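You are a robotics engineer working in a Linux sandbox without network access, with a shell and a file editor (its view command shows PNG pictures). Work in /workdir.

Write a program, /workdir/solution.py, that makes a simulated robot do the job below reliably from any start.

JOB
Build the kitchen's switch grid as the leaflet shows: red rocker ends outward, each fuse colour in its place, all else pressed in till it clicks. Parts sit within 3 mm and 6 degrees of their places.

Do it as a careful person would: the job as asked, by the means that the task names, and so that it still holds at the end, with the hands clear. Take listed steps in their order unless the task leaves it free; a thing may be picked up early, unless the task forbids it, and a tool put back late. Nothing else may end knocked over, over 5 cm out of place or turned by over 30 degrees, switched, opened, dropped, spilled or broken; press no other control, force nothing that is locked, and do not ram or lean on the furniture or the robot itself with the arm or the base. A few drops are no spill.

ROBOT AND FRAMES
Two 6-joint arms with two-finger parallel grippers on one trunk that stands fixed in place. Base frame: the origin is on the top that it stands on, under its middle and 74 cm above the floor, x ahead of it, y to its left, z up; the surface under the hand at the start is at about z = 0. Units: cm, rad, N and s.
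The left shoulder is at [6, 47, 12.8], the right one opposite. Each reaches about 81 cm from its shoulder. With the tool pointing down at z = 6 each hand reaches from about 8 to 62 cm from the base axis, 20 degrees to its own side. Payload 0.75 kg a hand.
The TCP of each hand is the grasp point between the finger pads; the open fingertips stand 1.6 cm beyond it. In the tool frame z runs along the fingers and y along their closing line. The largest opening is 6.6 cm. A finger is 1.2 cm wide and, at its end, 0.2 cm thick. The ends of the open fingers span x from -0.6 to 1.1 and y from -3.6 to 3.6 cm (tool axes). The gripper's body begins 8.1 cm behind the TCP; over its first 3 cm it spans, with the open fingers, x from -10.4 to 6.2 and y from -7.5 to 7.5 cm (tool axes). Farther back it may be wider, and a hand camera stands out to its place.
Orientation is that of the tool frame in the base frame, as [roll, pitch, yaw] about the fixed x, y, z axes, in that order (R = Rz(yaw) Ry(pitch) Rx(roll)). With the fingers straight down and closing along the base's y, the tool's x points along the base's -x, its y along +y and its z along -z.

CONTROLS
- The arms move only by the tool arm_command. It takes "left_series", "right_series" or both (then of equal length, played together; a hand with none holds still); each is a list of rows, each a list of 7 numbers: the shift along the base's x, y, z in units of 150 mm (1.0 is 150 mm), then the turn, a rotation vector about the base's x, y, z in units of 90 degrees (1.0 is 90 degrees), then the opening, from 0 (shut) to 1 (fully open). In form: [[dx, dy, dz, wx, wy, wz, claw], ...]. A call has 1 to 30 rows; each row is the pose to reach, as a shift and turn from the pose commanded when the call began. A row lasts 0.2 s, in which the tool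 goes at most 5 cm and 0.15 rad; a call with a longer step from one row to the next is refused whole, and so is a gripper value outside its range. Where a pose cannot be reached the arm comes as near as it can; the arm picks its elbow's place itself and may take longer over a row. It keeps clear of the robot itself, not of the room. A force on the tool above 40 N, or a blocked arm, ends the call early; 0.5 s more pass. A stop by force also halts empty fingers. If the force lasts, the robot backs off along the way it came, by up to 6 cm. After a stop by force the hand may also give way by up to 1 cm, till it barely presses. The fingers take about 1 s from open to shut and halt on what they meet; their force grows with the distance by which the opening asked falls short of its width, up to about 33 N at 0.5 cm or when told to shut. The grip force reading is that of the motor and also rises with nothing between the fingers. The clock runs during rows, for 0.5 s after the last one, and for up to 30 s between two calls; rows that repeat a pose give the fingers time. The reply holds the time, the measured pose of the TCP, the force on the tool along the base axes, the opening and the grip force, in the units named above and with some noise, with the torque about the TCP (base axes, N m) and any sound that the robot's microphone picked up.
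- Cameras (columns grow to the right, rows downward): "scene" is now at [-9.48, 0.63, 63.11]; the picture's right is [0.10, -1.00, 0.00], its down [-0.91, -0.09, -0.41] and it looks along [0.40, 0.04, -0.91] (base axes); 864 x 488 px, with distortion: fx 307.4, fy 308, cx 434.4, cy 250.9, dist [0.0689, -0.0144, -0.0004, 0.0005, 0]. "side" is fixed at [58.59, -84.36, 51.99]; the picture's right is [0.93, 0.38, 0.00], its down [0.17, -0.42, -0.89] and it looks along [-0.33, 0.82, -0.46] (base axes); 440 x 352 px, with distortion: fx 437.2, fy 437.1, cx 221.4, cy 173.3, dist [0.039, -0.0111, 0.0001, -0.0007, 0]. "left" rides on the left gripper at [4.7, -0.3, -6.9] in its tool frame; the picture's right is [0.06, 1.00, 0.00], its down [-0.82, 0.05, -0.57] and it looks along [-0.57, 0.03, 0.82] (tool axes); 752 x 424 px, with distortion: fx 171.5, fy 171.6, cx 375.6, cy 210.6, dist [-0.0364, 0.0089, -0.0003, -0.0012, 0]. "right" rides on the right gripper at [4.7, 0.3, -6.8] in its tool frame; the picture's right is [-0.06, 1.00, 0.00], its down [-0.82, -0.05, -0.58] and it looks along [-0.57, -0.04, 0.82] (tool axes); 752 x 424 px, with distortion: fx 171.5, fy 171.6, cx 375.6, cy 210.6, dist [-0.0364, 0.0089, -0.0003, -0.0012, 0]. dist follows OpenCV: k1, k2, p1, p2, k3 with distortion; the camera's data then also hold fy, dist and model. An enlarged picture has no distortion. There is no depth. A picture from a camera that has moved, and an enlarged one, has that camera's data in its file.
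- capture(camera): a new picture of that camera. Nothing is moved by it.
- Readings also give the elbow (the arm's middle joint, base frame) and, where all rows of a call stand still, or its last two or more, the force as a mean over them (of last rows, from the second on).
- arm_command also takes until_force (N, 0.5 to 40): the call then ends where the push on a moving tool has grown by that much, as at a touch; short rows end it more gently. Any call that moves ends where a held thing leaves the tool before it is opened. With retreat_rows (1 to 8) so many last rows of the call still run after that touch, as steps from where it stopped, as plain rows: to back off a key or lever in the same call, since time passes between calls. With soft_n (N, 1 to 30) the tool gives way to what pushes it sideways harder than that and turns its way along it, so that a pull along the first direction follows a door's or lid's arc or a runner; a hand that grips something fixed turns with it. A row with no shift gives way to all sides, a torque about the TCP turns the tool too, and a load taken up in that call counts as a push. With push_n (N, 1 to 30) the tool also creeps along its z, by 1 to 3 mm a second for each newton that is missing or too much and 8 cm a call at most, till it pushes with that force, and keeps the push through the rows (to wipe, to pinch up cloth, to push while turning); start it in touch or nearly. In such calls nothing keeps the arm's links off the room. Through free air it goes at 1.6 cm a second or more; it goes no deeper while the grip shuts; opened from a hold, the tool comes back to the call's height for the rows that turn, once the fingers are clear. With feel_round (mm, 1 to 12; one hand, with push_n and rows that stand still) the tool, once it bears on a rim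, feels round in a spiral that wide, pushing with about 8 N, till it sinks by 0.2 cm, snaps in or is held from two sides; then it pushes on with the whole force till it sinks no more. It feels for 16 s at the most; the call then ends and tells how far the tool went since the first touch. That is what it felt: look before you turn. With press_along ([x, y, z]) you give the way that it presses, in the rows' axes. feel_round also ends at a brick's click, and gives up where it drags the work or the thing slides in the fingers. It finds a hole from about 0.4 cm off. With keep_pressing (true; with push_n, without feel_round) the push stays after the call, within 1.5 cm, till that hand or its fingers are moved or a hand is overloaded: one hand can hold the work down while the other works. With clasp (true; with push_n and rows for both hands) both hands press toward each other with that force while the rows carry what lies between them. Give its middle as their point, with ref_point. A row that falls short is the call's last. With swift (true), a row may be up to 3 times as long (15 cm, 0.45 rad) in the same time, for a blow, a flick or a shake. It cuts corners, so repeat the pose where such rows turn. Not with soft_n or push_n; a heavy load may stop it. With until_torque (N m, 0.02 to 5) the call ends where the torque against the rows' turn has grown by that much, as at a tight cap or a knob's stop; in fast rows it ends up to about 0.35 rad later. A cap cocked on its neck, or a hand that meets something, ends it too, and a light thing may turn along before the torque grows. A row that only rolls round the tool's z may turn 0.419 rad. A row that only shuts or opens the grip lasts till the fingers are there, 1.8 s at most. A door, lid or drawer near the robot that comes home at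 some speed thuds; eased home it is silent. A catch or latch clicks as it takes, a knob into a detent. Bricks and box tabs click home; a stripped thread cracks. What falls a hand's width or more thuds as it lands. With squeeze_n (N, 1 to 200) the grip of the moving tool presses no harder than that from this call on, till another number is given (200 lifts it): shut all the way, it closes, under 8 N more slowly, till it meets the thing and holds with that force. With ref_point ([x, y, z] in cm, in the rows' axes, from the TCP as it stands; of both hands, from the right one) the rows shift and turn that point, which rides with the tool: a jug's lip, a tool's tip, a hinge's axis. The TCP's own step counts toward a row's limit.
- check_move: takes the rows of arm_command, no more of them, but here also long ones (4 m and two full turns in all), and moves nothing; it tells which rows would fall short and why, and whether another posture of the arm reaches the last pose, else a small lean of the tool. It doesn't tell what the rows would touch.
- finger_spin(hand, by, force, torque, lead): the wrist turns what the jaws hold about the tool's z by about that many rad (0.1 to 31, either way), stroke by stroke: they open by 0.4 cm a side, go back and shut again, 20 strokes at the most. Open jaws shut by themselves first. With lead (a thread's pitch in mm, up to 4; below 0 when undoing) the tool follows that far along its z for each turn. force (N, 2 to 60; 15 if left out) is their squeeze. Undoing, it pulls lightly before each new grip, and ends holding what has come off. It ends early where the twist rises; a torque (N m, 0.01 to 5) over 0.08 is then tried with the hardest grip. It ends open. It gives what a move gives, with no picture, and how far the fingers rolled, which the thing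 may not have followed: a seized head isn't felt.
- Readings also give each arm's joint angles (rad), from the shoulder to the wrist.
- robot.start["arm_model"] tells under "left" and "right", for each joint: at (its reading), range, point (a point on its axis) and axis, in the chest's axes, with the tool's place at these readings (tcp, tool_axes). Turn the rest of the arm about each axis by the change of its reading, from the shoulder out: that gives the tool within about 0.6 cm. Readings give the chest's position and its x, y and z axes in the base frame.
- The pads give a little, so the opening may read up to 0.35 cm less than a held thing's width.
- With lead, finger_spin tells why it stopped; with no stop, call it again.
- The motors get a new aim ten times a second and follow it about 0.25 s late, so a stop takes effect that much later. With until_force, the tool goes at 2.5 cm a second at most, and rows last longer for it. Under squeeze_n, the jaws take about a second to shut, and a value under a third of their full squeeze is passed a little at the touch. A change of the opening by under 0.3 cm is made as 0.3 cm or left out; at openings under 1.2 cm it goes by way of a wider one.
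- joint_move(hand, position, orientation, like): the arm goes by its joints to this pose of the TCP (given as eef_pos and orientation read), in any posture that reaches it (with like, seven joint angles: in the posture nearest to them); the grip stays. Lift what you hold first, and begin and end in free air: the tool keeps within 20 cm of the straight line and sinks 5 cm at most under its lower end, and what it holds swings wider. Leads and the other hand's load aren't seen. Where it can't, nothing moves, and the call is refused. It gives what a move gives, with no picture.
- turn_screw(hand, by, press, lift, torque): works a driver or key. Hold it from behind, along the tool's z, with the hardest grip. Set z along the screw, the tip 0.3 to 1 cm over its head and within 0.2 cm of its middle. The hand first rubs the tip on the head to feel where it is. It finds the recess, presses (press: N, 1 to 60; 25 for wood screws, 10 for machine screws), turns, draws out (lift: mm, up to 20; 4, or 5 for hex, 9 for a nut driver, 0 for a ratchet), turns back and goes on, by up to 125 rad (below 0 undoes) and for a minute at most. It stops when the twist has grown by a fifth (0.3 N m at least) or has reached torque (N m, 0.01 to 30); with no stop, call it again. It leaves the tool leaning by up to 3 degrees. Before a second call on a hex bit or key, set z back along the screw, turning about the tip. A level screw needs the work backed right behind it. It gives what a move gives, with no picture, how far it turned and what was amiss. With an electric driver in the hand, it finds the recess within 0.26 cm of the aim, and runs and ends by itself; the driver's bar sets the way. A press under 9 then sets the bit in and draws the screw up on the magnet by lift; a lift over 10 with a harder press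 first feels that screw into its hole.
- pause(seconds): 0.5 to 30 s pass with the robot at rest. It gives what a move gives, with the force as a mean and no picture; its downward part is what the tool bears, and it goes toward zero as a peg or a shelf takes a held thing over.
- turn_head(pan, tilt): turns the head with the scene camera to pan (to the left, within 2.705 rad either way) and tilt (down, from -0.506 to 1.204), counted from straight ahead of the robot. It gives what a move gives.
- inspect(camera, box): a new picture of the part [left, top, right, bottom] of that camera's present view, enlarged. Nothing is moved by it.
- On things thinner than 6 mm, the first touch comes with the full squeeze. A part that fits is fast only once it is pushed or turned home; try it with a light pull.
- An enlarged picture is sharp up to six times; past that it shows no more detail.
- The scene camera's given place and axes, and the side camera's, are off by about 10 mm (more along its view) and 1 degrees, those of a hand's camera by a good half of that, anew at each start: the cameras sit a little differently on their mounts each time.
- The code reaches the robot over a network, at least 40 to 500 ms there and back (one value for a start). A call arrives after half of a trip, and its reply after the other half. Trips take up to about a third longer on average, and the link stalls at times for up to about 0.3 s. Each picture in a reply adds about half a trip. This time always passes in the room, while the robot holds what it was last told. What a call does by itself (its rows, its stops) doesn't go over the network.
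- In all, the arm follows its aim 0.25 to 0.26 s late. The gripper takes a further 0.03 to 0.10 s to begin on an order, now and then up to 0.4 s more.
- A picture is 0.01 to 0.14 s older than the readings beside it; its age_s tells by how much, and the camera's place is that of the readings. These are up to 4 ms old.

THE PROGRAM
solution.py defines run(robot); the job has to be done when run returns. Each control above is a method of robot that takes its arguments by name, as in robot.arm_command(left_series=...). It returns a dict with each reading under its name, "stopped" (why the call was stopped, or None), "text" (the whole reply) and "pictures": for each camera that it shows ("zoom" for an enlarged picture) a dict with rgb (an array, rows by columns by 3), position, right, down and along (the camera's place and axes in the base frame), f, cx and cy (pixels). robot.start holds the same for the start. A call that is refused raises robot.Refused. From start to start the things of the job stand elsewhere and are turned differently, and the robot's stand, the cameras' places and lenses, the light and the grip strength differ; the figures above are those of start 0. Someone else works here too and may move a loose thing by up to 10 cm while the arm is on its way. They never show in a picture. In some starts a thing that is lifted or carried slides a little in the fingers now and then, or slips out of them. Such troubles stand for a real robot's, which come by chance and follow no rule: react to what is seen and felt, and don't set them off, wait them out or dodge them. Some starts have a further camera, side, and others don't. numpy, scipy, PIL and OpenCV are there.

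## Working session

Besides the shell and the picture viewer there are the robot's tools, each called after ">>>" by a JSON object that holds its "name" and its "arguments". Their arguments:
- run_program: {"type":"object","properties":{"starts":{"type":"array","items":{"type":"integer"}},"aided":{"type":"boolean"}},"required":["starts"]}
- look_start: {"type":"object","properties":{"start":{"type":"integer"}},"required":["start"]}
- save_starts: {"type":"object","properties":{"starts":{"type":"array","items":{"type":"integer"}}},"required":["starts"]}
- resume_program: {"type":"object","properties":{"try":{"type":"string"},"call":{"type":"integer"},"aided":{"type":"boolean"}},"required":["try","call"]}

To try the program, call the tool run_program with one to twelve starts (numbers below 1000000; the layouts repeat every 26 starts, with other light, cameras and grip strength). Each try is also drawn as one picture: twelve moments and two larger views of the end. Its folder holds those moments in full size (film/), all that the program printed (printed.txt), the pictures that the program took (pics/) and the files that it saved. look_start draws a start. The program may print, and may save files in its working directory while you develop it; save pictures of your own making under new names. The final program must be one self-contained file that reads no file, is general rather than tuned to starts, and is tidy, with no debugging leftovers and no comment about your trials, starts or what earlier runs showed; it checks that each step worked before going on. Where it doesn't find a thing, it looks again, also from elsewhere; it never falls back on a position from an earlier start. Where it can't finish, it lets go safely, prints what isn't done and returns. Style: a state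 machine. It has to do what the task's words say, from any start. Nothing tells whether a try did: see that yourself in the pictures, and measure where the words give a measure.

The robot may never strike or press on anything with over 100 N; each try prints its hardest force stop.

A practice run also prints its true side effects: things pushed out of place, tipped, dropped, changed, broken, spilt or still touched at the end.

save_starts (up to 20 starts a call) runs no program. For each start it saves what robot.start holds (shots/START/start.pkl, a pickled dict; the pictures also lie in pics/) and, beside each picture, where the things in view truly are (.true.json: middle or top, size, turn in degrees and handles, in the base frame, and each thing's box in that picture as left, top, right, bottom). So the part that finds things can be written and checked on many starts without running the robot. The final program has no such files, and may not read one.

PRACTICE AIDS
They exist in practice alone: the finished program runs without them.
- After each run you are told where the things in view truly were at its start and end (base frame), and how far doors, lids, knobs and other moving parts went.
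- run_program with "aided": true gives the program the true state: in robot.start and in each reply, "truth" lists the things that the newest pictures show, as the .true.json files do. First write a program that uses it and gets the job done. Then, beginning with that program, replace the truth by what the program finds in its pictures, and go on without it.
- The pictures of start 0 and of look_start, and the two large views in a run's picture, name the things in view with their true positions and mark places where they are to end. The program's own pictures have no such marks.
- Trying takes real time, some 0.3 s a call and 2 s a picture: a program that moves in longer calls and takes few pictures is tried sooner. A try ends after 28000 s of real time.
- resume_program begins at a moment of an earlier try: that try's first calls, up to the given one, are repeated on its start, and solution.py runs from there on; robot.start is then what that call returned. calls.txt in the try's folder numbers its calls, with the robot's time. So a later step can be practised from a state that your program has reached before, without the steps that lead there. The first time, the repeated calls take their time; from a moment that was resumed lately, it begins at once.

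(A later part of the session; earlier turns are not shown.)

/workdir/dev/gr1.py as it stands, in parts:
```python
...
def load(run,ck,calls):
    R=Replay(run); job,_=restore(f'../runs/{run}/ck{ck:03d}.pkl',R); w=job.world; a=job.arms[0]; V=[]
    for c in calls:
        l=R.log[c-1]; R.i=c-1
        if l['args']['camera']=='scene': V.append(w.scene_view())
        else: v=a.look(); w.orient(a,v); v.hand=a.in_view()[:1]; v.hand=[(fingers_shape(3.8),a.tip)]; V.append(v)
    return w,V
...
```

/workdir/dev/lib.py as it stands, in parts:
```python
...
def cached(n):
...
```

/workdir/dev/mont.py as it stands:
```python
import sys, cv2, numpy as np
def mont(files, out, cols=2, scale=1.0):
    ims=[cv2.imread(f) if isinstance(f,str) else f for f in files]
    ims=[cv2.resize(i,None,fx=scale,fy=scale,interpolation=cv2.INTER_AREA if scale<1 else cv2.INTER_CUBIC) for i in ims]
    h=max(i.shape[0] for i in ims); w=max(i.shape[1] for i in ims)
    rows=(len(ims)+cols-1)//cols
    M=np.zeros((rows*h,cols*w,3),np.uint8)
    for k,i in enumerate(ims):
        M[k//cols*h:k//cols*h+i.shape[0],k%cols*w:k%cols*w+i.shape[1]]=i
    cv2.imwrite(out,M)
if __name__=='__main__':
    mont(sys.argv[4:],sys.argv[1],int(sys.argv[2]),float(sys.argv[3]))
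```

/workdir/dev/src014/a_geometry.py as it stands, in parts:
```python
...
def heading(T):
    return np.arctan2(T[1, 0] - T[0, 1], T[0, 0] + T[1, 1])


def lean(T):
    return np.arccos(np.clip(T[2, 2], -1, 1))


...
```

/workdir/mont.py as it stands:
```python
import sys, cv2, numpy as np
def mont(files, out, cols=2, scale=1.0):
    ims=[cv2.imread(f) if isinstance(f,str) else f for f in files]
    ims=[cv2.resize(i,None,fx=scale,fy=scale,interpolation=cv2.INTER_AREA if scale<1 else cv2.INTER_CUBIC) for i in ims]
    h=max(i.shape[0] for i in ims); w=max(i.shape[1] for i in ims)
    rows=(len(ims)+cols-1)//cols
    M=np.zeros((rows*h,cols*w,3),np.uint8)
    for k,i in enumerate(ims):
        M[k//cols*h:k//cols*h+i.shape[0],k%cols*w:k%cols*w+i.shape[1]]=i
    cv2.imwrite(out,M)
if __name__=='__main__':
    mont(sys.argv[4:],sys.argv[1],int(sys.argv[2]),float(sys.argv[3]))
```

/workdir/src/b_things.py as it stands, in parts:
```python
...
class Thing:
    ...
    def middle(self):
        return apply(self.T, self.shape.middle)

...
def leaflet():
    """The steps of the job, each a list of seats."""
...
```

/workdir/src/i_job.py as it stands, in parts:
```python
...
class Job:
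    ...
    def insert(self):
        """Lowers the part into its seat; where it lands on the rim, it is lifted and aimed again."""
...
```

```bash
cd /workdir && cat src/g_world.py
```

```text
# ---------------------------------------------------------------- what is known about the table

STEEP = 0.64    # the sine of the least angle from which a part's pose is seen well


class Relief:
    """The height of everything over the table, on a fine grid."""

    STEP, CORNER, SIZE = 0.125, np.array([-20.0, -80.0]), (800, 1280)

    def __init__(self, placed, under=0):
        self.heights = np.zeros(self.SIZE, np.float32)
        solids = [apply(T, solid.corners) for shape, T in placed for solid in shape.solids]
        for corners in sorted(solids, key=lambda c: c[:, 2].max()):
            cells = ((corners[:, :2] - self.CORNER) / self.STEP * 16).astype(np.int32)[:, ::-1].copy()
            cv2.fillConvexPoly(self.heights, cv2.convexHull(cells), float(corners[:, 2].max()), shift=4)
        self.heights = np.maximum(self.heights, under)
        self.grown = {0: self.heights}

    def at(self, points, margin=0):
        """The greatest height within a margin of the points, or for a negative margin the least."""
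        if margin not in self.grown:
            width = 2 * int(round(abs(margin) / self.STEP)) + 1
            kernel = cv2.getStructuringElement(cv2.MORPH_ELLIPSE if width < 16 else cv2.MORPH_RECT, (width, width))
            self.grown[margin] = (cv2.dilate if margin > 0 else cv2.erode)(self.heights, kernel)
        cells = np.clip(((points[..., :2] - self.CORNER) / self.STEP + 0.5).astype(int), 0, np.array(self.SIZE) - 1)
        return self.grown[margin][cells[..., 0], cells[..., 1]]


def resting_grommet(view, point, others, relief):
    """A grommet's outline hardly shows its lean, so each way in which it could rest there is tried."""
    flat = relief.at(point, 1.6) == relief.at(point, -1.6)
    leans = np.radians((48, 62, 90) if flat else (20, 42, 62, 80, 100, 130, 160))
    stances = [np.eye(3), rot(EX * np.pi), *(rot(EZ * k * np.pi / 7) @ rot(EY * angle) for angle in leans for k in range(14))]
    sightings = []
    for k, R in enumerate(stances):
        T = rested(Thing('grommet', pose(point - R @ SHAPES['grommet'].middle, R)), view.T[:3, 3], relief)
        give = 0.003 if k < 2 else 0.04 if flat else 0.1
        sightings.append(Sighting(view, 'grommet', T, others, 0.5, (0.6, 0.6, 0.01 if flat else 0.08, give, give, 0.15)))
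    return max(sightings, key=lambda s: s.cover.gain + 0.03 * s.fit.support * s.fit.count + 0.15 * (lean(s.T) < 0.05))


def alike(thing, T):
    """Of the poses in which a thing looks the same, the one that is turned most like T."""
    if thing.kind == 'grommet' and 0.15 < lean(thing.T) < 3.0:
        T = pose(R=np.array([np.cross(side := unit(np.cross(EZ, thing.T[:3, 2])), thing.T[:3, 2]), side, thing.T[:3, 2]]).T)
    ways = {'switch': 1, 'grommet': 180}.get(thing.kind, 2)
    return max((thing.T @ turn(EZ, 2 * np.pi * k / ways) for k in range(ways)), key=lambda U: (U[:3, :3] * T[:3, :3]).sum())


class World:
    """The things on the table, in the frame of the levelled scene camera."""

    # Height, middle of the search, and the turns that look different from afar.
    LARGE = {'housing': (0, (30, 0), (0, 90)), 'switch board': (0, (32, 27), (-106, -73)),
             'fuse board': (0, (32, -25), (-106, -73)), 'frame': (2.9, (36, 27), (0, 90)), 'plate': (2.7, (36, -25), (0, 90))}
    TILES = list(itertools.product((17.0, 41.0), (-34.0, 0.0, 34.0)))

    def __init__(self, robot, arms):
        self.robot, self.whole = robot, robot.start['pictures']['scene']
        self.cast = colour_cast(self.whole['rgb'])
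        self.large, self.loose, self.steps = {}, [], leaflet()
        self.camera = self.barred = self.backdrop = None
        self.stands, self.misses, self.fumbles = [], [], []
        self.robot_parts = [(ARM_BASE, pose((*arm.chain.shoulder[:2], 0))) for arm in arms] + [(MAST, np.eye(4))]

    @property
    def housing(self):
        return self.large['housing']

    def seats(self, filled):
        return [seat for step in self.steps for seat in step if seat.filled == filled]

    def open_seats(self):
        """The empty seats of the first step that is not finished."""
        return next(filter(None, ([seat for seat in step if not seat.filled] for step in self.steps)), [])

    def seated(self):
        return [Thing(seat.kind, self.housing.T @ seat.poses[0]) for seat in self.seats(True)]

    def landmarks(self):
        return [*self.large.values(), *self.seated()]

    def remove(self, thing):
        self.loose = [other for other in self.loose if other is not thing]
        self.large = {kind: other for kind, other in self.large.items() if other is not thing}

    def add(self, thing):
        if thing.kind in self.LARGE:
            self.large[thing.kind] = thing
        else:
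            self.loose.append(thing)

    def candidates(self):
        """The parts that may go in next; if there is none, one that may have been taken for another kind."""
        kinds = [seat.kind for seat in self.open_seats()]
        parts = [part for part in [*self.loose, *self.large.values()] if part.kind in kinds]
        if not parts:
            parts = [part for part in self.loose if part.kind in kin_of(kinds[0]) and not part.sure][-1:]
            for part in parts:
                part.kind = kinds[0]
        return sorted(parts, key=lambda part: lean(part.T) + 2 * self.missed(part))

    def missed(self, part):
        """How often a close look has not found a part at this one's place."""
        return sum(np.linalg.norm(middle - part.middle) < 1.5 for middle in self.misses)

    def on_housing(self, part):
        return np.abs(apply(inv(self.housing.T), part.middle)[:2]).max() < 7.5

    def shunned(self, tips):
        """For each tip pose a cost for being like one in which a move or a grip has failed."""
        cost = np.zeros(len(tips))
        for T in self.fumbles:
            near = np.linalg.norm(tips[:, :3, 3] - T[:3, 3], axis=1) < 3.5
            cost += near * np.maximum((tips[:, :3, :3] * T[:3, :3]).sum((1, 2)) - 2.85, 0) * 20
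        return cost

    def relief(self, without=None):
        things = [thing for thing in [*self.landmarks(), *self.loose] if thing is not without]
        return Relief(things + self.stands + self.robot_parts, self.backdrop)

    def scene_view(self, point=None, f=1150):
        direction = EZ if point is None else apply(inv(self.camera), point)
        picture = enlarge(self.robot, 'scene', self.whole, direction, f)
        if self.camera is None:
            self.camera = camera_pose(picture)
        return View(picture, self.camera, self.cast)

    def find_large(self, view, kind, others=()):
        """The best fit of a large thing near its usual place, turned the way that its key or windows show."""
        height, middle, turns = self.LARGE[kind]
        shape, fits = SHAPES[kind], []
        for guess in find_level_thing(view, [(shape, np.eye(4))], height, np.radians(np.arange(*turns, 4)), np.array(middle), 17)[:2]:
            for quarter in range(1 if 'board' in kind else 4):
                T = guess @ turn(EZ, quarter * np.pi / 2)
                spread = (2, 2, 0.3 if self.large else 2, 0.02, 0.02, 0.1)
                fit = Fit(view, [(shape, T)], T, others, (12, 8, 5, 3, 2, 2), spread, 600)
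                cover = Cover(view, Thing(kind, fit.T), others, 110)
                fits.append((fit.support + 0.3 * (cover.share(GOLD) + cover.share(HOLE)), fit))
        return max(fits, key=lambda entry: entry[0])[1]

    def level_camera(self, sightings):
        """Corrects the scene camera so that the large things, given as (thing, fit) pairs, lie level at their heights."""
        pivot = pose((30, 0, 0))
        information, pull = np.diag([1e6, 1e6, 0.3, 3e3, 3e3, 1e6]), np.zeros(6)
        for thing, fit in sightings:
            flat = level(*fit.T[:2, 3], self.LARGE[thing.kind][0], heading(fit.T))
            weight = np.linalg.inv(np.linalg.inv(fit.information + np.eye(6) * 1e-3)[2:5, 2:5] + np.diag([0.04, 0.003, 0.003]) ** 2)
            H = np.block([[np.eye(3), np.cross(np.eye(3), fit.T[:3, 3] - pivot[:3, 3]).T], [np.zeros((3, 3)), np.eye(3)]])[2:5]
            information, pull = information + H.T @ weight @ H, pull + H.T @ weight @ offset(flat, fit.T)[2:5]
        correction = nudged(pivot, np.linalg.solve(information, pull)) @ inv(pivot)
        self.camera = correction @ self.camera
        for thing, fit in sightings:
            thing.T = correction @ fit.T

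    def lay_flat(self, view, thing):
        T = level(*thing.T[:2, 3], self.LARGE[thing.kind][0], heading(thing.T))
        others = [other for other in self.landmarks() if other is not thing]
        fit = Fit(view, [(thing.shape, T)], T, others, (6, 4, 2, 2), (1, 1, 0.002, 1e-4, 1e-4, 0.1))
        thing.T = fit.T
        return fit.support

    def map_table(self):
        """Finds the boards, housing, frame and plate, and levels the scene camera by them."""
        self.camera, self.large = None, {}
        view = self.scene_view(f=640)
        for kind in self.LARGE:
            view.T = self.camera
            fit = self.find_large(view, kind, self.landmarks())
            if fit.support < 0.15:
                raise Trouble(f'the {kind} is not to be seen')
            self.large[kind] = Thing(kind, fit.T)
            if kind == 'housing':
                self.level_camera([(self.housing, fit)])
        groups = [('switch board', 'frame'), ('housing',), ('fuse board', 'plate')]
        views = [self.scene_view(self.large[group[0]].middle + (2, 0, 0), 1250) for group in groups]
        pairs = [(view, self.large[kind]) for view, group in zip(views, groups) for kind in group]
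        for reaches in ((10, 6, 3, 2), (3, 2)):
            sightings = []
            for view, thing in pairs:
                view.T = self.camera
                others = [other for other in self.landmarks() if other is not thing]
                sightings.append((thing, Fit(view, [thing], thing.T, others, reaches, (1, 1, 1, 0.02, 0.02, 0.05))))
            self.level_camera(sightings)
        for view, thing in pairs:
            view.T = self.camera
            support = self.lay_flat(view, thing)
            print(thing.kind, thing.T[:3, 3].round(2), np.degrees(heading(thing.T)).round(1), round(support, 2))  # dev
        self.stands = [(STAND, raised(self.large[kind].T, -self.LARGE[kind][0])) for kind in ('frame', 'plate')]

    def follow(self, thing):
        """Finds a large thing again, with all that is in it, near where it was; only the housing is sure to be level."""
        standing_level = thing is self.housing
        own = [(part.shape, inv(thing.T) @ part.T) for part in [thing, *(self.seated() if standing_level else [])]]
        others = [other for other in (self.large.values() if standing_level else self.landmarks()) if other is not thing]
        spread = (2, 2, 0.002, 1e-4, 1e-4, 0.1) if standing_level else (2, 2, 2, 0.15, 0.15, 0.1)
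        view = self.scene_view(thing.middle, 1000)

        def fitted(T):
            return Fit(view, [(shape, T @ U) for shape, U in own], T, others, (14, 9, 5, 3, 2, 2), spread, 600)

        def rating(fit):
            cover = Cover(view, Thing(thing.kind, fit.T), others, 110)
            return fit.support + 0.2 * (cover.share(GOLD) + cover.share(HOLE))

        fit = fitted(thing.T)
        if fit.support < 0.38:
            yaws = heading(thing.T) + np.radians(np.arange(-45, 46, 5))
            guesses = [T for height in ((0,) if standing_level else (2.0, 6.0))
                       for T in find_level_thing(view, own, height, yaws, thing.T[:2, 3], 13)[:3]]
            fit = max([fit, *map(fitted, guesses)], key=lambda f: f.support)
            if fit.support < 0.38 and not standing_level:
                leans = [np.r_[0, 0, 0, angle * rot(EZ * k * np.pi / 4) @ EX] for angle in (0.3, 0.6) for k in range(8)]
                fit = max([fit, *(fitted(nudged(T, step)) for T in guesses[::3] for step in leans)], key=lambda f: f.support)
            fit = max([fit, *(fitted(fit.T @ turn(EZ, k * np.pi / 2)) for k in (1, 2, 3))], key=rating)
        print('  follow', thing.kind, offset(fit.T, thing.T).round(2), round(fit.support, 2))  # dev
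        dev_picture(view, [(shape, fit.T @ U) for shape, U in own], others, 'follow')  # dev
        distance, angle = gap(fit.T, thing.T)
        if fit.support > 0.25 and (standing_level or distance + 7 * angle > 0.4):
            thing.T = fit.T
        return fit.support > 0.25

    def map_surroundings(self):
        """Bars what is not table top, and takes what is barred behind the boards as rising steeply."""
        view = self.scene_view(f=400)
        cells = np.stack(np.meshgrid(*(np.arange(n // 4) for n in Relief.SIZE), [0], indexing='ij'), -1)[:, :, 0]
        points = cells * 4 * Relief.STEP + (*Relief.CORNER, 0)
        pixels = view.pixels(points)
        tones = view.tones(view.colours(pixels))
        table = (cv2.blur(np.maximum(likeness(tones, MAT), likeness(tones, WOOD)), (3, 3)) > 0.4) & view.shows(pixels)
        table |= cv2.dilate(cv2.remap(view.painted(self.landmarks()), pixels.astype(np.float32), None, cv2.INTER_NEAREST), None) != MAT
        count, labels = cv2.connectedComponents(table.astype(np.uint8))
        table = labels == 1 + np.bincount(labels.ravel(), minlength=count)[1:].argmax()
        barred = cv2.morphologyEx((~table).astype(np.uint8), cv2.MORPH_OPEN, cv2.getStructuringElement(cv2.MORPH_ELLIPSE, (17, 17)))
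        depth = cv2.distanceTransform(barred, cv2.DIST_L2, 3) * 4 * Relief.STEP
        behind = barred * (points[..., 0] > 40) * (points[..., 1] > -24) * np.clip(2 * depth, 9, 30)
        self.barred, self.backdrop = (np.kron(grid, np.ones((4, 4))).astype(np.float32) for grid in (barred, behind))

    def parts_in(self, view, middle, half, hand=(), thorough=False):
        """Sightings of wanted parts within a rectangle of the table, each set down on what is under it."""
        families = [family for family, (kind, _) in FAMILIES.items() if self.wanted(kin_of(kind))]
        eye, others = view.T[:3, 3], [*self.landmarks(), *hand]
        relief, barred = Relief(self.landmarks()), Relief(self.robot_parts, self.barred)

        def on_table(points):
            return barred.at(points + (points - eye) * points[..., 2:] / (eye[2] - points[..., 2:]), 0.5) == 0

        axes = [np.arange(m - h, m + h, 0.33) for m, h in zip(middle, half)]
        points = np.stack(np.meshgrid(*axes, [0.0]), -1).reshape(-1, 3)
        points[:, 2] = relief.at(points) + 1.3
        sightings = [s for s in find_parts(view, families, points[on_table(points)], others, relief, thorough=thorough)
                     if on_table(s.middle) and not any(coincide(s, part) for part in self.seated())]
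        grommets = [resting_grommet(view, s.middle, others, relief) for s in distinct([s for s in sightings if s.kind == 'grommet'])]
        sightings = distinct(grommets + [s for s in sightings if s.kind != 'grommet'])
        for sighting in sightings:
            sighting.T = rested(sighting, eye, relief)
            sighting.T = alike(sighting, sighting.T)
        return sightings

    def wanted(self, kinds):
        return sum(seat.kind in kinds for seat in self.seats(False))

    def adopt(self, sightings):
        """Keeps the loose parts that are sure, and adds the best sightings, old or new, till each kin has as many as are wanted."""
        kept = [part for part in self.loose if part.sure or not isinstance(part, Sighting)]
        sightings = sightings + [part for part in self.loose if part not in kept]
        fresh = [s for s in distinct(sightings) if self.missed(s) < 3 and all(np.linalg.norm(s.middle - part.middle) > 1.2 for part in kept)]
        parts = kept + sorted(fresh, key=lambda s: self.missed(s) + 2 * s.cover.spill - s.quality - s.fit.support)
        self.loose = [part for kinds in KINS for part in [part for part in parts if part.kind in kinds][:self.wanted(kinds)]]
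        for s in self.loose:  # dev
            print('  %-10s' % s.kind, s.middle.round(1), 'tilt %3d' % np.degrees(lean(s.T)), 'q%.2f sup%.2f' % (s.quality, s.fit.support) if s in fresh else 'kept')  # dev

    def survey(self):
        """Finds anew the loose parts that are still wanted."""
        sightings = [s for middle in self.TILES for s in self.parts_in(self.scene_view((*middle, 1), 1350), middle, (13, 18))]
        self.loose = [part for part in self.loose if part.sure]
        self.adopt(sightings)

    def examine(self, view, part, hand):
        """Corrects a part's pose, and its kind, from a close view; tells whether it is there."""
        others = [*hand, *(thing for thing in [*self.landmarks(), *self.loose] if thing is not part)]
        if part.kind in self.LARGE:
            return examine_large(view, part, others)
        if part.measured and unit(view.T[:3, 3] - part.middle)[2] < STEEP:
            return glance(view, part, others)
        relief = Relief(self.landmarks())
        points = part.middle + np.array(list(itertools.product(*[np.arange(-2.5, 2.6, 0.33)] * 2, [0])))
        known = best_sighting(view, part.kind, [part.T], [], others, relief)
        best = max([known, *find_parts(view, [family_of(part.kind)], points, others, relief, 1, 4, True)], key=lambda s: s.score)
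        best = known if known.score > 0.95 * best.score else best
        best = resting_grommet(view, best.middle, others, relief) if part.kind == 'grommet' else best
        best = identified(view, best, others, part)
        resting = rested(best, view.T[:3, 3], relief)
        print('    examine', best.kind, 'q%.2f sup%.2f spill%.2f tilt %d' % (best.quality, best.fit.support, best.cover.spill, np.degrees(lean(best.T))), best.spread is ON_TABLE, 'rest %.2f' % gap(resting, best.T)[0], (offset(alike(best, part.T), part.T) * (10, 10, 10, 57, 57, 57)).round(1))  # dev
        dev_picture(view, [best], others, 'examine')  # dev
        if best.plausible:
            best.T = resting if gap(resting, best.T)[0] < 0.4 else best.T
            part.kind, part.T, part.sure, part.measured = best.kind, alike(best, part.T), best.sure, True
        return best.plausible

    def orient(self, arm, view, things, play=np.zeros((6, 6))):
        """Improves an arm's calibration from some things in its camera's view, which may be off by a common nudge.

        play is that nudge's covariance. Returns the motion to where the things are seen, or None if they are not."""
        told = view.T = arm.calibration.tip(view.q) @ arm.mount
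        carry = np.block([[np.eye(3), np.cross(np.eye(3), told[:3, 3] - self.housing.middle).T], [np.zeros((3, 3)), np.eye(3)]])
        play = carry @ play @ carry.T
        doubt = arm.calibration.doubt(view.q, told[:3, 3]) + np.diag([0.05, 0.05, 0.05, 0.002, 0.002, 0.002]) ** 2
        blur, wide = (view.f * (np.trace(C[3:, 3:]) ** 0.5 + np.trace(C[:3, :3]) ** 0.5 / told[2, 3]) for C in (doubt, doubt + play))
        others = [*self.loose, *(thing for thing in self.landmarks() if not any(thing.kind == own.kind for own in things))]
        prior, chance, best = np.linalg.inv(9 * doubt + play), np.random.default_rng(0), None
        for attempt in range(16 if blur > 24 else 6 if play.any() else 3):
            view.T = nudged(told, chance.multivariate_normal(np.zeros(6), doubt + play) * (attempt > 0))
            hand = [(shape, view.T @ inv(arm.tip @ arm.mount) @ T) for shape, T in arm.in_view()]
            reach = int(np.clip(wide if attempt else blur, 7, 24))
            fit = Fit(view, things, view.T, others + hand, (reach, reach * 2 // 3, reach // 3 + 2, 3, 2, 2), prior, 500)
            if best is None or fit.support > best[0].support:
                best = fit, view.T @ inv(fit.T) @ view.T
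            if fit.support > 0.4 or (fit.count < 25 and blur < 24):
                break
        fit, seen = best
        print('    orient', arm.hand, 'housing' if play.any() else '', 'blur %d tries %d sup %.2f n %d' % (blur, attempt, fit.support, fit.count), (offset(seen, told) * (10, 10, 10, 1e3, 1e3, 1e3)).round(1))  # dev
        view.T = told
        if fit.support < 0.25 or fit.count < (40 if play.any() else 80):
            return None
        arm.calibration.learn(view.q, arm.mount, seen, np.linalg.solve(np.eye(6) + fit.information @ play, fit.information))
        view.T = arm.calibration.tip(view.q) @ arm.mount
        return view.T @ inv(nudged(told, np.linalg.solve(fit.information + prior, fit.information @ offset(seen, told))))


def examine_large(view, part, others):
    """Fits the frame or the plate, also one window further to each side, where it would look much the same."""
    def fitted(T):
        return Fit(view, [(part.shape, T)], T, others, (16, 10, 6, 3, 2, 2), (0.5, 0.5, 0.3, 0.03, 0.03, 0.05))

    first = fitted(part.T)
    fits = [first, *(fitted(first.T @ pose(side * (COLUMNS[1] - COLUMNS[0]) * EX)) for side in (-1, 1))]
    fit = max(fits, key=lambda f: f.support + Cover(view, Thing(part.kind, f.T), others, 60).share(part.shape.colours[0]))
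    print('    examine', part.kind, 'sup', np.round([f.support for f in fits], 2), (offset(fit.T, part.T) * (10, 10, 10, 57, 57, 57)).round(1))  # dev
    dev_picture(view, [(part.shape, fit.T)], others, 'examine')  # dev
    if fit.support > 0.28:
        part.T = fit.T
    return fit.support > 0.28


def glance(view, part, others):
    """A flat view tells little of distance, so it only shifts a measured part across the line of sight."""
    axes = np.kron(np.eye(2), sight_axes(unit(part.middle - view.T[:3, 3])))
    sighting = Sighting(view, part.kind, part.T, others, 0.3, axes @ np.diag(np.power((0.15, 0.1, 0.02, 0.01, 0.01, 0.01), -2.0)) @ axes.T)
    print('    glance', part.kind, 'q%.2f sup%.2f' % (sighting.quality, sighting.fit.support), (offset(sighting.T, part.T) * (10, 10, 10, 57, 57, 57)).round(1))  # dev
    dev_picture(view, [sighting], others, 'glance')  # dev
    if sighting.plausible:
        part.T = sighting.T
    return sighting.quality > 0.3


def coincide(sighting, part):
    """Tells whether a sighting is only that of a part which is in its seat."""
    aside = np.linalg.norm(np.cross(part.middle - sighting.middle, unit(part.middle - sighting.eye)))
    return sighting.kind in kin_of(part.kind) and aside < 1.0 and lean(sighting.T) < 0.5


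def distinct(sightings):
    """The good sightings, without those that lie where a better one does."""
    kept = []
    for sighting in sorted(sightings, key=lambda s: -s.score):
        room = [(sighting.shape.radius + other.shape.radius) * 0.4
                - np.linalg.norm(np.cross(sighting.middle - other.middle, unit(other.middle - other.eye))) for other in kept]
        if sighting.plausible and max(room, default=-1) < 0:
            kept.append(sighting)
    return kept
```

```bash
cd /workdir && cat dev/full.py dev/mock.py dev/mock.sh dev/build.py dev/head.txt; sed -n 1,200p dev/lib.py
```

```text
import sys; sys.path.insert(0,'/workdir/dev')
from lib import *
def run(robot):
    robot=DEV['robot']=Logged(robot); dev_run(robot)
# logic test of the state machine: ideal arms, no vision
from lib import *
import lib,random,io,contextlib
DEV['pics']=False; cv2.setNumThreads(1); V='-v' in sys.argv; CHAOS=0.12*('-c' in sys.argv)
class Fake:
    class Refused(Exception): pass
    def __init__(s,job): s.job=job; s.t=0; s.count=0; s.cmd={a.hand:a.chain.tool(a.aim) for a in job.arms}; s.w={a.hand:6.6 for a in job.arms}; s.notes=[]
    def save(s): pass
    def arm_command(s,swift=False,**k):
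        hand='left' if 'left_series' in k else 'right'; rows=np.array(k[hand+'_series']); job=s.job; arm=[a for a in job.arms if a.hand==hand][0]
        assert 1<=len(rows)<=30 and np.isfinite(rows).all() and 0<=rows[:,6].min() and rows[:,6].max()<=1
        Ts=[s.cmd[hand]]+[nudged(s.cmd[hand],np.r_[r[:3]*15,r[3:6]*np.pi/2]) for r in rows]
        for a,b in zip(Ts,Ts[1:]): d,an=gap(a,b); assert d<=5*(1+2*swift) and an<=0.15*(1+2*swift),(d,an)
        s.cmd[hand]=Ts[-1]; s.t+=0.2*len(rows)+0.9; s.count+=1
        Q=arm.chain.angles(np.array(Ts)); over=np.maximum(arm.chain.limits[:,0]-Q,Q-arm.chain.limits[:,1]).max(0); q=Q[-1]
        short=max(gap(arm.chain.tool(a),T)[0] for a,T in zip(Q,Ts)); jump=np.abs(np.diff(Q,axis=0)).max()
        if over.max()>0.0 or short>0.3 or jump>0.75 or Q[:,4].min()<0.15: s.notes.append(f'{s.count} {s.state} over {over.max():.2f} j{over.argmax()+1} short {short:.1f} jump {jump:.2f} q5 {Q[:,4].min():.2f} '+str(Ts[0][:3,3].round(0))+str(Ts[-1][:3,3].round(0)))
        if swift:
            rel=job.world.relief(); tips=np.array([arm.calibration.tip(a-arm.sag(a)) for a in arm.chain.angles(np.array([nudged(a,offset(b,a)*f) for a,b in zip(Ts,Ts[1:]) for f in (0.33,0.67,1)]))])
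            pts=np.vstack([BODY,finger_points(round(rows[-1,6]*6.68 or s.w[hand],1))]+([apply(arm.held.T,arm.held.shape.corners)] if arm.held else [])); h=headroom(rel,tips,pts,0)
            far=np.linalg.norm(tips[:,:2,3]-tips[0,:2,3],axis=1)>0.6
            if h[far].min(initial=9)<0.3: s.notes.append(f'{s.count} {s.state} HIT {h[far].min():.1f} at '+str(tips[far][h[far].argmin(),:3,3].round(1))+str(tips[0,:3,3].round(0))+str(tips[-1,:3,3].round(0)))
        q=q-arm.sag(q); q-=np.clip(q-arm.q,-arm.FRICTION,arm.FRICTION); T=arm.chain.tool(q); heard=None; F=np.zeros(3); stopped=None
        st=s.state
        if st in('insert','push_home','press','lay_plate'):
            tip=arm.calibration.tip(q); floor=job.tip_for(0.7*(st=='lay_plate'))[2,3] if arm.held else job.plan.goal[2,3]+(BEZEL_TOP if job.plan.seat.kind in('switch','holder') else SHAPES[job.plan.seat.kind].high[2])
            if st=='insert' and random.random()<4*CHAOS: floor+=job.plan.seat.depth
            if tip[2,3]<floor: F[2]=8*(floor-tip[2,3]); T=raised(T,floor-tip[2,3]); heard='snap' if F[2]>18 and random.random()>4*CHAOS else None
        if rows[-1,6]>0: s.w[hand]=rows[-1,6]*6.68
        elif st=='grasp': s.w[hand]=job.plan.grip.width-0.1 if random.random()>CHAOS else 0.0
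        elif not arm.held: s.w[hand]=0.0
        if swift and random.random()<CHAOS/4: stopped='force'
        return {hand+'_eef_pos':T[:3,3],hand+'_orientation':Rotation.from_matrix(T[:3,:3]).as_euler('xyz'),hand+'_grip_width':s.w[hand],hand+'_ft_force':F,'stopped':stopped,'text':'','heard':heard}
Arm.look=lambda s,*a,**k:None; World.orient=lambda *a:np.eye(4); World.follow=lambda *a:True; World.survey=lambda s:None; World.parts_in=lambda *a:[]; World.adopt=lambda *a:None
def examine(w,view,part,hand):
    if random.random()<2*CHAOS: part.T=shifted(part.T,(0.4,0,0))
    part.measured=True
    return random.random()>CHAOS
World.examine=examine; Job.sight_seat=lambda *a:random.random()>CHAOS/2
def hold(j,view):
    if random.random()<CHAOS/2: g=j.plan.grip; j.plan.grip=Grip(g.T,g.width,g.opening-g.width,0,g.seats and random.random()<.5); return False
    return True
Job.check_hold=hold
def check_seat(j): return j.press if j.visits['press']<2 and j.plan.seat.kind not in FUSES else j.fill_seat()
Job.check_seat=check_seat
for n in [int(a) for a in sys.argv[1:] if a[0]!='-']:
    random.seed(n); old,vs,tr=cached(n); w=old.world; w.loose,_=pickle.load(open(f'cache/loose{n:02d}.pkl','rb')); w.steps=leaflet(); w.robot_parts=[(ARM_BASE,T) for _,T in w.robot_parts[:2]]+w.robot_parts[2:]
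    for t in [*w.loose,*w.large.values()]: t.measured=False
    job=Job.__new__(Job); job.arms,job.world,job.plan,job.lost_at,job.visits=old.arms,w,None,None,collections.Counter(); job.after_trouble=job.recover
    r=job.robot=Fake(job); t0=time.process_time(); C=collections.Counter(); out=io.StringIO()
    for a in job.arms: a.robot=r; a.clicked=False
    state=job.search if CHAOS else job.choose
    with contextlib.redirect_stdout(sys.stdout if V else out):
        while state:
            r.state=state.__name__; C[r.state]+=1; print(f'[{r.count} {r.t:.0f}]',r.state); state=job.step(state)
        job.finish()
    t=out.getvalue(); open(f'/tmp/mock{n}.txt','w').write(t)
    print('%d t %.0f calls %d cpu %.0f picks %d looks %d %s'%(n,r.t,r.count,time.process_time()-t0,C['grasp'],C['look_closer'],t.strip().split('\n')[-1]),*r.notes,sep='\n   ' if r.notes else ' ')
    if 'Traceback' in t: i=t.index('Traceback'); print(t[i-300:i+1500])
export OMP_NUM_THREADS=1; cd /workdir/dev
python mock.py $1 $(seq 0 12) > /tmp/a.log 2>&1 & python mock.py $1 $(seq 13 25) > /tmp/b.log 2>&1; wait; cat /tmp/a.log /tmp/b.log
# concatenates src/*.py without the dev lines
import glob,sys
text=''.join(open(f).read() for f in sorted(glob.glob('/workdir/src/*.py')))
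text='\n'.join(l for l in text.split('\n') if not l.endswith('# dev'))
head=open('/workdir/dev/head.txt').read()
open(sys.argv[1] if len(sys.argv)>1 else '/workdir/solution.py','w').write(head+text)
"""Builds the switch grid: grommets, frame, switches, fuse holders, fuse carriers and cover plate, in this order.

Everything is found by fitting its shape to pictures. A planner picks arm and grip, and stands a part up on the
table first where it cannot be put in as it lies. The state machine is the class Job, at the end of the file."""

"""loads src/*.py into one namespace for experiments"""
import gzip,glob,sys,os,json,pickle,time
sys.path.insert(0,'/workdir/dev')
for _f in sorted(glob.glob(os.environ.get('SRC','/workdir/src')+'/*.py')):
    exec(compile(open(_f).read(),_f,'exec'),globals())
from mont import mont
def campose(p): return pose(p['position'],Rotation.from_matrix(np.array([p['right'],p['down'],p['along']]).T).as_matrix())
def toolpose(s,h): return pose(s[h+'_eef_pos'],Rotation.from_euler('xyz',s[h+'_orientation']).as_matrix())
def views(run,tags=None):
    d=pickle.load(open(f'/workdir/runs/{run}/log.pkl','rb')); out=[]
    cast={c:colour_cast(p['rgb']) for c,p in d['start']['pictures'].items()}
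    for i,l in enumerate(d['log']):
        if l['name']=='inspect' and (tags is None or l['tag'] in tags):
            p=l['reply']['pictures']['zoom']; c=l['args']['camera']; v=View(p,campose(p),cast[c]); v.cam=c; v.tag=l['tag']; v.state=l['state']; v.n=i; v.read=v.T.copy(); out.append(v)
    return d['start'],out
def truth(n):
    out={}
    for f in glob.glob(f'/workdir/shots/{n}/pics/*.true.json'):
        for t in json.load(open(f))['things']: out[(t['name'],*t['centre'])]=t
    return list(out.values())
def draw(v,placed,others=(),scale=1,crop=None,im=None,col=(255,0,255)):
    if im is None: im=cv2.resize(v.rgb[:,:,::-1],None,fx=scale,fy=scale,interpolation=cv2.INTER_CUBIC)
    if not placed: return im
    uv=(v.pixels(Outline(v,placed,others,5000).points)+0.5)*scale-0.5
    for u in uv: cv2.circle(im,tuple((u*16).astype(int).tolist()),10,col,-1,cv2.LINE_AA,4)
    if crop and len(uv): im=cv2.getRectSubPix(im,crop,tuple(((uv.min(0)+uv.max(0))/2).tolist()))
    return im
def bundle(build,par,vs,free,reaches=(5,3,3,2),prior=0.3):
    """vs: list of [view,T,extra]; build(par,extra)->Shape.  Views sharing the same list object for T share the pose."""
    par=dict(par); p0=dict(par); nf=len(free)
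    keys=[]; [keys.append(id(x[1])) for x in vs if id(x[1]) not in keys]
    for reach in reaches:
        M=[]
        for v,Tb,ex in vs:
            T=Tb[0]; S=build(par,ex); o=Outline(v,[(S,T)],(),3000); found,across,worth=o.search(v,np.eye(4),reach); P=apply(inv(T),o.points)
            raw=lambda Sh: np.array([[s.corners[a],s.corners[b]] for s in Sh.solids for a,b,_,_ in s.edges])
            E=raw(S); L=E[:,1]-E[:,0]; t=(((P[:,None]-E[None,:,0])*L).sum(2)/(L*L).sum(1).clip(1e-9)).clip(0,1)
            e=np.linalg.norm(E[None,:,0]+t[...,None]*L-P[:,None],axis=2).argmin(1); t=t[np.arange(len(P)),e][:,None]; D=[]
            for k in free:
                q=dict(par); q[k]+=1e-3; dE=(raw(build(q,ex))-E)/1e-3; D.append(dE[e,0]*(1-t)+dE[e,1]*t)
            planes=across@v.T[:3,:2].T-((found-v.centre)/v.f*across).sum(1)[:,None]*v.T[:3,2]
            M.append((P,np.array(D).reshape(nf,len(P),3),planes,worth))
        x=np.zeros(nf)
        for it in range(4):
            H=np.eye(nf+6*len(keys))*1e-3; b=np.zeros(len(H)); R=[]; done=set()
            for (v,Tb,ex),(P,D,planes,worth) in zip(vs,M):
                T=Tb[0]; j=keys.index(id(Tb)); W=apply(T,P+np.tensordot(x,D,1)); eye=v.T[:3,3]
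                G=planes*(v.f/((W-eye)@v.T[:3,2]))[:,None]; r=-(G*(W-eye)).sum(1)
                J=np.c_[((D@T[:3,:3].T)*G).sum(2).T,G,np.cross(W-T[:3,3],G)]
                w=worth/(1+(r/max(0.6,reach/(1.2+it)))**2)**2
                ix=np.r_[:nf,nf+6*j:nf+6*j+6]; H[np.ix_(ix,ix)]+=J.T@(J*w[:,None]); b[ix]+=J.T@(w*r); R.append(float((worth*np.exp(-r*r/2)).mean()))
                if len(Tb)>1 and j not in done:
                    done.add(j); s=slice(nf+6*j,nf+6*j+6); I=np.diag(1/np.square(Tb[2])); H[s,s]+=I; b[s]+=I@offset(Tb[1],T)
            H[:nf,:nf]+=np.eye(nf)/prior**2; b[:nf]+=(np.array([p0[k]-par[k] for k in free])-x)/prior**2
            d=np.linalg.solve(H,b); x+=d[:nf]; done=set()
            for v,Tb,ex in vs:
                j=keys.index(id(Tb))
                if j not in done: Tb[0]=nudged(Tb[0],d[nf+6*j:nf+6*j+6]); done.add(j)
        for k,dx in zip(free,x): par[k]+=dx
    sd=np.sqrt(np.diag(np.linalg.inv(H)))[:nf]
    print(' '.join(f'{k}={par[k]:.3f}({s:.3f})' for k,s in zip(free,sd)),'| sup',np.round(R,2)[:24])
    return par
np.set_printoptions(precision=3,suppress=True,linewidth=200)
class Logged:
    """wraps the robot and keeps calls and replies (without the pixels)"""
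    def __init__(s,robot): s._r=robot; s.start=robot.start; s.Refused=robot.Refused; s.log=[]; s.t=robot.start.get('time_s',0)
    def __getattr__(s,name):
        def call(**k):
            r=getattr(s._r,name)(**k); q=dict(r); s.t=r.get('time_s',s.t)
            if r.get('pictures'): q['pictures']={c:{**p,'rgb':cv2.imencode('.png',p['rgb'],[cv2.IMWRITE_PNG_COMPRESSION,1])[1]} for c,p in r['pictures'].items()}
            s.log.append(dict(name=name,args=k,reply=q)); return r
        return call
    def save(s): pickle.dump(dict(start=s.start,log=s.log),open('log.pkl','wb'))
class End(BaseException): pass
class Replay:
    class Refused(Exception): pass
    def __init__(s,run):
        d=pickle.load(open(f'/workdir/runs/{run}/log.pkl','rb')); s.start=d['start']; s.log=d['log']; s.i=0; s.t=0
    def __getattr__(s,name):
        def call(**k):
            if s.i>=len(s.log): raise End('log ends')
            l=s.log[s.i]
            if l['name']!=name: raise End(f'call {s.i}: {name} but log has {l["name"]}')
            s.i+=1; r=dict(l['reply']); s.t=r.get('time_s',s.t)
            if r.get('pictures'): r['pictures']={c:{**p,'rgb':cv2.imdecode(p['rgb'],1)} for c,p in r['pictures'].items()}
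            return r
        return call
DEV=dict(n=0,robot=None,pics=True)
def dev_picture(view,placed,others,tag):
    if DEV['pics']:
        DEV['n']+=1; cv2.imwrite('d%03d_%s.jpg'%(getattr(DEV['robot'],'count',DEV['n']),tag),draw(view,placed,others))
def dev_plan(p):
    tip=p.part.T@p.grip.T; end=p.goal@p.grip.T; a=lambda T:np.degrees(np.arccos(min(1,-T[2,2])))*np.sign(-T[2,0]+1e-9)
    print('  PLAN',p.arm.hand,p.part.kind,p.part.middle.round(1),'tilt %d'%np.degrees(lean(p.part.T)),'w%.1f slant %d -> %d'%(p.grip.width,a(tip),a(end)),'seat' if p.seat else 'spot',p.goal[:3,3].round(1),'cost %.1f'%p.cost)
Logged.count=property(lambda s:len(s.log)+s.__dict__.get('base',0))
def checkpoint(job,state,robot):
    hs=[job,job.world,*job.arms]
    for h in hs: h.robot=None
    with gzip.open('ck%03d.pkl'%robot.count,'wb',1) as f: pickle.dump((job,state.__name__),f)
    for h in hs: h.robot=robot
def restore(path,robot):
    job,name=pickle.load((gzip.open if open(path,'rb').read(2)==b'\x1f\x8b' else open)(path,'rb'))
    for h in [job,job.world,*job.arms]: h.robot=robot
    if job.plan and hasattr(job.plan.grip,'T'):
        same=[g for g in grips_for(job.plan.part.kind) if np.allclose(g.T,job.plan.grip.T)]
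        if same: job.plan.grip=same[0]
    return job,getattr(job,name)
NAME={'switch module':'switch','fuse holder':'holder','cable grommet':'grommet','fuse carrier':'fuse'}
class Pics:
    def __init__(s,pics): s.pics=list(pics)
    def inspect(s,**k): return {'pictures':{'zoom':s.pics.pop(0)}}
def cached(n):
    d=pickle.load(open(f'/workdir/dev/cache/{n:02d}.pkl','rb')); w=d['job'].world; w.barred=w.barred.astype(np.float32); w.backdrop=w.backdrop.astype(np.float32)
    w.misses,w.fumbles,w.loose=[],[],[]; w.stands=[(STAND,raised(w.large[k].T,-w.LARGE[k][0])) for k in ('frame','plate')]
    for t in w.large.values(): t.sure=False
    w.robot=Pics(d['pics']); tr=d['truth']; sh=w.housing.middle-[t['centre'] for t in tr if 'housing' in t['name']][0]; sh[2]=0
    order=iter(['brown','red','brown','black']); out=[]
    for t in tr:
        if t['name'] in NAME:
            k=NAME[t['name']]; out.append(dict(t,kind=k if k!='fuse' else next(order)+' fuse',c=t['centre']+sh))
    return d['job'],[View(p,w.camera,w.cast) for p in d['pics']],out

def dev_trouble(e):
    import traceback
    print('TROUBLE',type(e).__name__)
    if not isinstance(e,Trouble): traceback.print_exc(file=sys.stdout); DEV['bugs']=DEV.get('bugs',0)+1
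def dev_run(robot,job=None,state=None,until=lambda job,state:False,tmax=1500,every=('choose','line_up','lay_plate','recover')):
    cv2.setNumThreads(1); t0=robot.t
    try:
        if job is None: job=Job(robot); state=job.begin
        while state and robot.t-t0<tmax and DEV.get('bugs',0)<4 and not until(job,state):
            print(f'[{robot.count} {robot.t:.0f}s cpu{time.process_time():.0f}] {state.__name__}')
            if state.__name__ in every: checkpoint(job,state,robot)
            state=job.step(state)
        if not state: job.finish()
    finally: robot.save(); print(' \n'*900)
    return job
```

```bash
cd /workdir && tail -40 /tmp/mock15.txt; cat dev/sum.py; cat dev/r2.py
```

```text
[226 363] choose
[226 363] look_closer
[227 365] choose
[227 365] look_closer
[228 367] choose
[228 367] look_closer
[229 369] choose
[229 369] look_closer
[230 371] choose
[230 371] look_closer
[231 373] choose
[231 373] look_closer
[232 375] choose
[232 375] look_closer
[233 376] choose
[233 376] look_closer
[234 378] choose
[234 378] look_closer
[235 379] choose
[235 379] look_closer
[236 381] choose
[236 381] look_closer
[237 383] choose
[237 383] look_closer
[238 385] choose
[238 385] look_closer
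[239 387] choose
[239 387] look_closer
[240 388] choose
[240 388] look_closer
[241 390] choose
[241 390] look_closer
[242 392] choose
[242 392] look_closer
[243 393] choose
[243 393] look_closer
[244 396] choose
[244 396] look_closer
[245 398] choose
not in place: switch, holder, holder, holder, holder, brown fuse, red fuse, brown fuse, black fuse, plate
# one line per state sequence + troubles
import sys,re
for run in sys.argv[1:]:
    L=open(f'/workdir/runs/{run}/printed.txt').read().split('\n'); print('==',run); line=''
    for i,l in enumerate(L):
        m=re.match(r'\[(\d+) (\d+)s cpu\d+\] (\w+)',l)
        if m:
            s=m[3]
            if s=='choose': print(line); line=f'{m[1]} {m[2]}s'
            else: line+=' '+dict(approach='A',grasp='G',line_up='L',insert='I',push_home='P',set_down='D',recover='REC').get(s,s)
        elif l.startswith('  PLAN'): w=l.split(); line+='('+w[1][0]+' '+w[2]+' t'+re.search(r'tilt (\d+)',l)[1]+' '+re.search(r'(w\S+) slant (\S+) -> (\S+)',l).expand(r'\1 \2>\3')+')'
        elif l.startswith('    peck') and ' 2.0 ' in l: line+='.'
        elif l.startswith('    felt'): line+='f'
        elif 'heard: snap' in l: line+='*'
        elif l.startswith('TROUBLE'): line+=' <'+L[i-1][:60]+'>'
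        elif l.startswith('    width'):
            w=l.split()
            if not -0.4<float(w[1])-float(w[3])<0.3: line+='w'+w[1]
    print(line)
from lib import *
S=pickle.load(open('/tmp/reach.pkl','rb'))
T=np.array([s[0] for s in S]); SH=np.array([s[1] for s in S]); Y=np.array([s[2] for s in S]); M=np.array([s[3] for s in S]); K=np.array([s[4] for s in S])
P=BODY@T[:,:3,:3].transpose(0,2,1)+T[:,None,:3,3]
rb=np.linalg.norm(P[...,:2]-SH[:,None,:2],axis=-1)
fp=finger_points(6.6); F=fp@T[:,:3,:3].transpose(0,2,1)+T[:,None,:3,3]; rf=np.linalg.norm(F[...,:2]-SH[:,None,:2],axis=-1)
fing=((rf<10.6)&(F[...,2]<3.1)).any(1)
sel=~M
for top in (16,18,20,22,26):
  for R in (8.5,9.5,10,10.5,11,11.5):
    bad=((rb<R)&(P[...,2]<top)).any(1)|fing|((rb<12)&(P[...,2]<3.9)).any(1)
    print(top,R,'blocked but allowed',(Y&sel&~bad).sum(),'of',(Y&sel).sum(),'free but barred per sweep %.2f'%((~Y&sel&bad).sum()/(Y&sel).sum()))
bad=((rb<11)&(P[...,2]<20)).any(1)|fing
for i in np.flatnonzero(Y&sel&~bad):
    j=rb[i].argmin(); k=rf[i].argmin(); print('  r %.1f pt %s z %.1f  tipz %.1f slant %d'%(rb[i,j],BODY[j].round(1),P[i,j,2],T[i,2,3],np.degrees(np.arccos(-T[i,2,2]))),'finger r %.1f z %.1f'%(rf[i,k],F[i,k,2]),'tip r %.1f'%np.linalg.norm(T[i,:2,3]-SH[i,:2]), (T[i,:2,3]-SH[i,:2]).round(0))
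```

```bash
cd /workdir/dev && cat > /tmp/l15.py <<'EOF'
import sys; sys.path.insert(0,'/workdir/dev')
from lib import *
n=15
old,vs,tr=cached(n); w=old.world; w.loose,_=pickle.load(open(f'/workdir/dev/cache/loose{n:02d}.pkl','rb')); w.steps=leaflet(); w.robot_parts=[(ARM_BASE,T) for _,T in w.robot_parts[:2]]+w.robot_parts[2:]
print([T[:3,3] for _,T in w.robot_parts])
for p in w.loose: print(p.kind,p.middle.round(1),round(np.degrees(lean(p.T))),p.T[:3,:3].T.round(2).tolist())
print({k:(t.T[:3,3].round(1),round(np.degrees(heading(t.T)))) for k,t in w.large.items()})
for n in range(26):
    old,vs,tr=cached(n); w=old.world; w.loose,_=pickle.load(open(f'/workdir/dev/cache/loose{n:02d}.pkl','rb'))
    d=sorted((round(float(np.linalg.norm(p.middle[:2]-T[:2,3])),1),p.kind) for p in w.loose for _,T in w.robot_parts[:2])
    print(n,d[:3])
EOF
OMP_NUM_THREADS=1 python /tmp/l15.py
```

```text
[array([ 5.99, 47.01,  0.  ]), array([  5.99, -46.99,   0.  ]), array([0., 0., 0.])]
grommet [22.1 38.   2. ] 0 [[1.0, -0.0, 0.0], [0.0, 1.0, 0.0], [-0.0, -0.0, 1.0]]
grommet [19.7 26.4  2. ] 0 [[1.0, -0.0, 0.0], [0.0, 1.0, 0.0], [-0.0, -0.0, 1.0]]
switch [27.5 29.7  2.4] 86 [[0.05, -0.05, 1.0], [0.68, 0.73, -0.0], [-0.73, 0.68, 0.07]]
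holder [ 27.1 -23.1   2.4] 86 [[0.06, 0.02, -1.0], [-0.31, 0.95, 0.0], [0.95, 0.31, 0.07]]
switch [28.2 38.6  2.4] 86 [[-0.07, -0.01, 1.0], [0.12, -0.99, 0.0], [0.99, 0.12, 0.07]]
holder [ 29.1 -16.4   2.4] 86 [[0.01, -0.07, -1.0], [0.99, 0.16, 0.0], [0.16, -0.99, 0.07]]
switch [17.9 44.2  2.1] 103 [[-0.43, 0.02, 0.9], [-0.74, 0.56, -0.36], [-0.52, -0.83, -0.22]]
holder [ 18.6 -24.1   1.7] 110 [[0.36, -0.03, -0.93], [-0.32, -0.94, -0.1], [-0.88, 0.34, -0.34]]
holder [28.6 -7.6  3. ] 0 [[-0.03, 1.0, 0.0], [-1.0, -0.03, -0.0], [-0.0, -0.0, 1.0]]
switch [27.  44.4  3.2] 0 [[0.04, -1.0, 0.0], [1.0, 0.04, -0.0], [0.0, 0.0, 1.0]]
brown fuse [ 39.6 -26.3   3. ] 0 [[-0.6, -0.8, -0.0], [0.8, -0.6, 0.0], [-0.0, -0.0, 1.0]]
red fuse [20.4 -8.6  3. ] 0 [[0.93, 0.38, 0.0], [-0.38, 0.93, -0.0], [-0.0, 0.0, 1.0]]
brown fuse [36.7 -5.4  3. ] 0 [[-0.03, -1.0, 0.0], [1.0, -0.03, 0.0], [-0.0, 0.0, 1.0]]
black fuse [40.3 -5.4  3. ] 0 [[0.81, -0.59, 0.0], [0.59, 0.81, 0.0], [-0.0, 0.0, 1.0]]
{'housing': (array([27.9, 10.2,  0. ]), -133), 'switch board': (array([33. , 36.5, -0. ]), -88), 'fuse board': (array([ 34.4, -15.5,  -0. ]), -88), 'frame': (array([38.5, 36.6,  2.9]), -88), 'plate': (array([ 40.7, -15.4,   2.7]), -88)}
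0 [(19.0, 'switch'), (19.8, 'black fuse'), (22.5, 'holder')]
1 [(16.6, 'switch'), (21.8, 'brown fuse'), (23.5, 'switch')]
2 [(19.0, 'switch'), (19.2, 'brown fuse'), (23.8, 'red fuse')]
3 [(15.6, 'switch'), (21.9, 'red fuse'), (22.1, 'switch')]
4 [(15.5, 'switch'), (16.2, 'holder'), (19.9, 'grommet')]
5 [(18.3, 'holder'), (21.0, 'holder'), (21.2, 'switch')]
6 [(17.4, 'switch'), (18.8, 'brown fuse'), (27.5, 'holder')]
7 [(21.9, 'brown fuse'), (22.3, 'black fuse'), (28.2, 'switch')]
8 [(19.5, 'grommet'), (20.9, 'holder'), (22.4, 'switch')]
9 [(19.4, 'black fuse'), (24.2, 'grommet'), (28.3, 'brown fuse')]
10 [(21.4, 'switch'), (22.3, 'switch'), (26.4, 'grommet')]
11 [(19.2, 'brown fuse'), (22.2, 'grommet'), (22.2, 'holder')]
12 [(14.6, 'brown fuse'), (18.4, 'grommet'), (22.8, 'switch')]
13 [(15.0, 'switch'), (16.9, 'switch'), (21.2, 'switch')]
14 [(16.7, 'grommet'), (20.4, 'switch'), (23.2, 'brown fuse')]
15 [(12.3, 'switch'), (18.5, 'grommet'), (21.2, 'switch')]
16 [(17.3, 'switch'), (19.7, 'brown fuse'), (19.7, 'grommet')]
17 [(18.6, 'red fuse'), (19.8, 'grommet'), (21.5, 'brown fuse')]
18 [(19.2, 'holder'), (20.9, 'switch'), (21.7, 'holder')]
19 [(18.5, 'brown fuse'), (19.1, 'switch'), (27.2, 'switch')]
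20 [(16.9, 'switch'), (20.8, 'switch'), (22.2, 'holder')]
21 [(21.3, 'switch'), (21.7, 'black fuse'), (24.0, 'red fuse')]
22 [(13.6, 'switch'), (16.4, 'brown fuse'), (18.7, 'switch')]
23 [(20.3, 'switch'), (21.0, 'switch'), (24.5, 'brown fuse')]
24 [(13.7, 'switch'), (17.3, 'switch'), (20.7, 'holder')]
25 [(16.6, 'brown fuse'), (24.2, 'holder'), (25.4, 'switch')]
```

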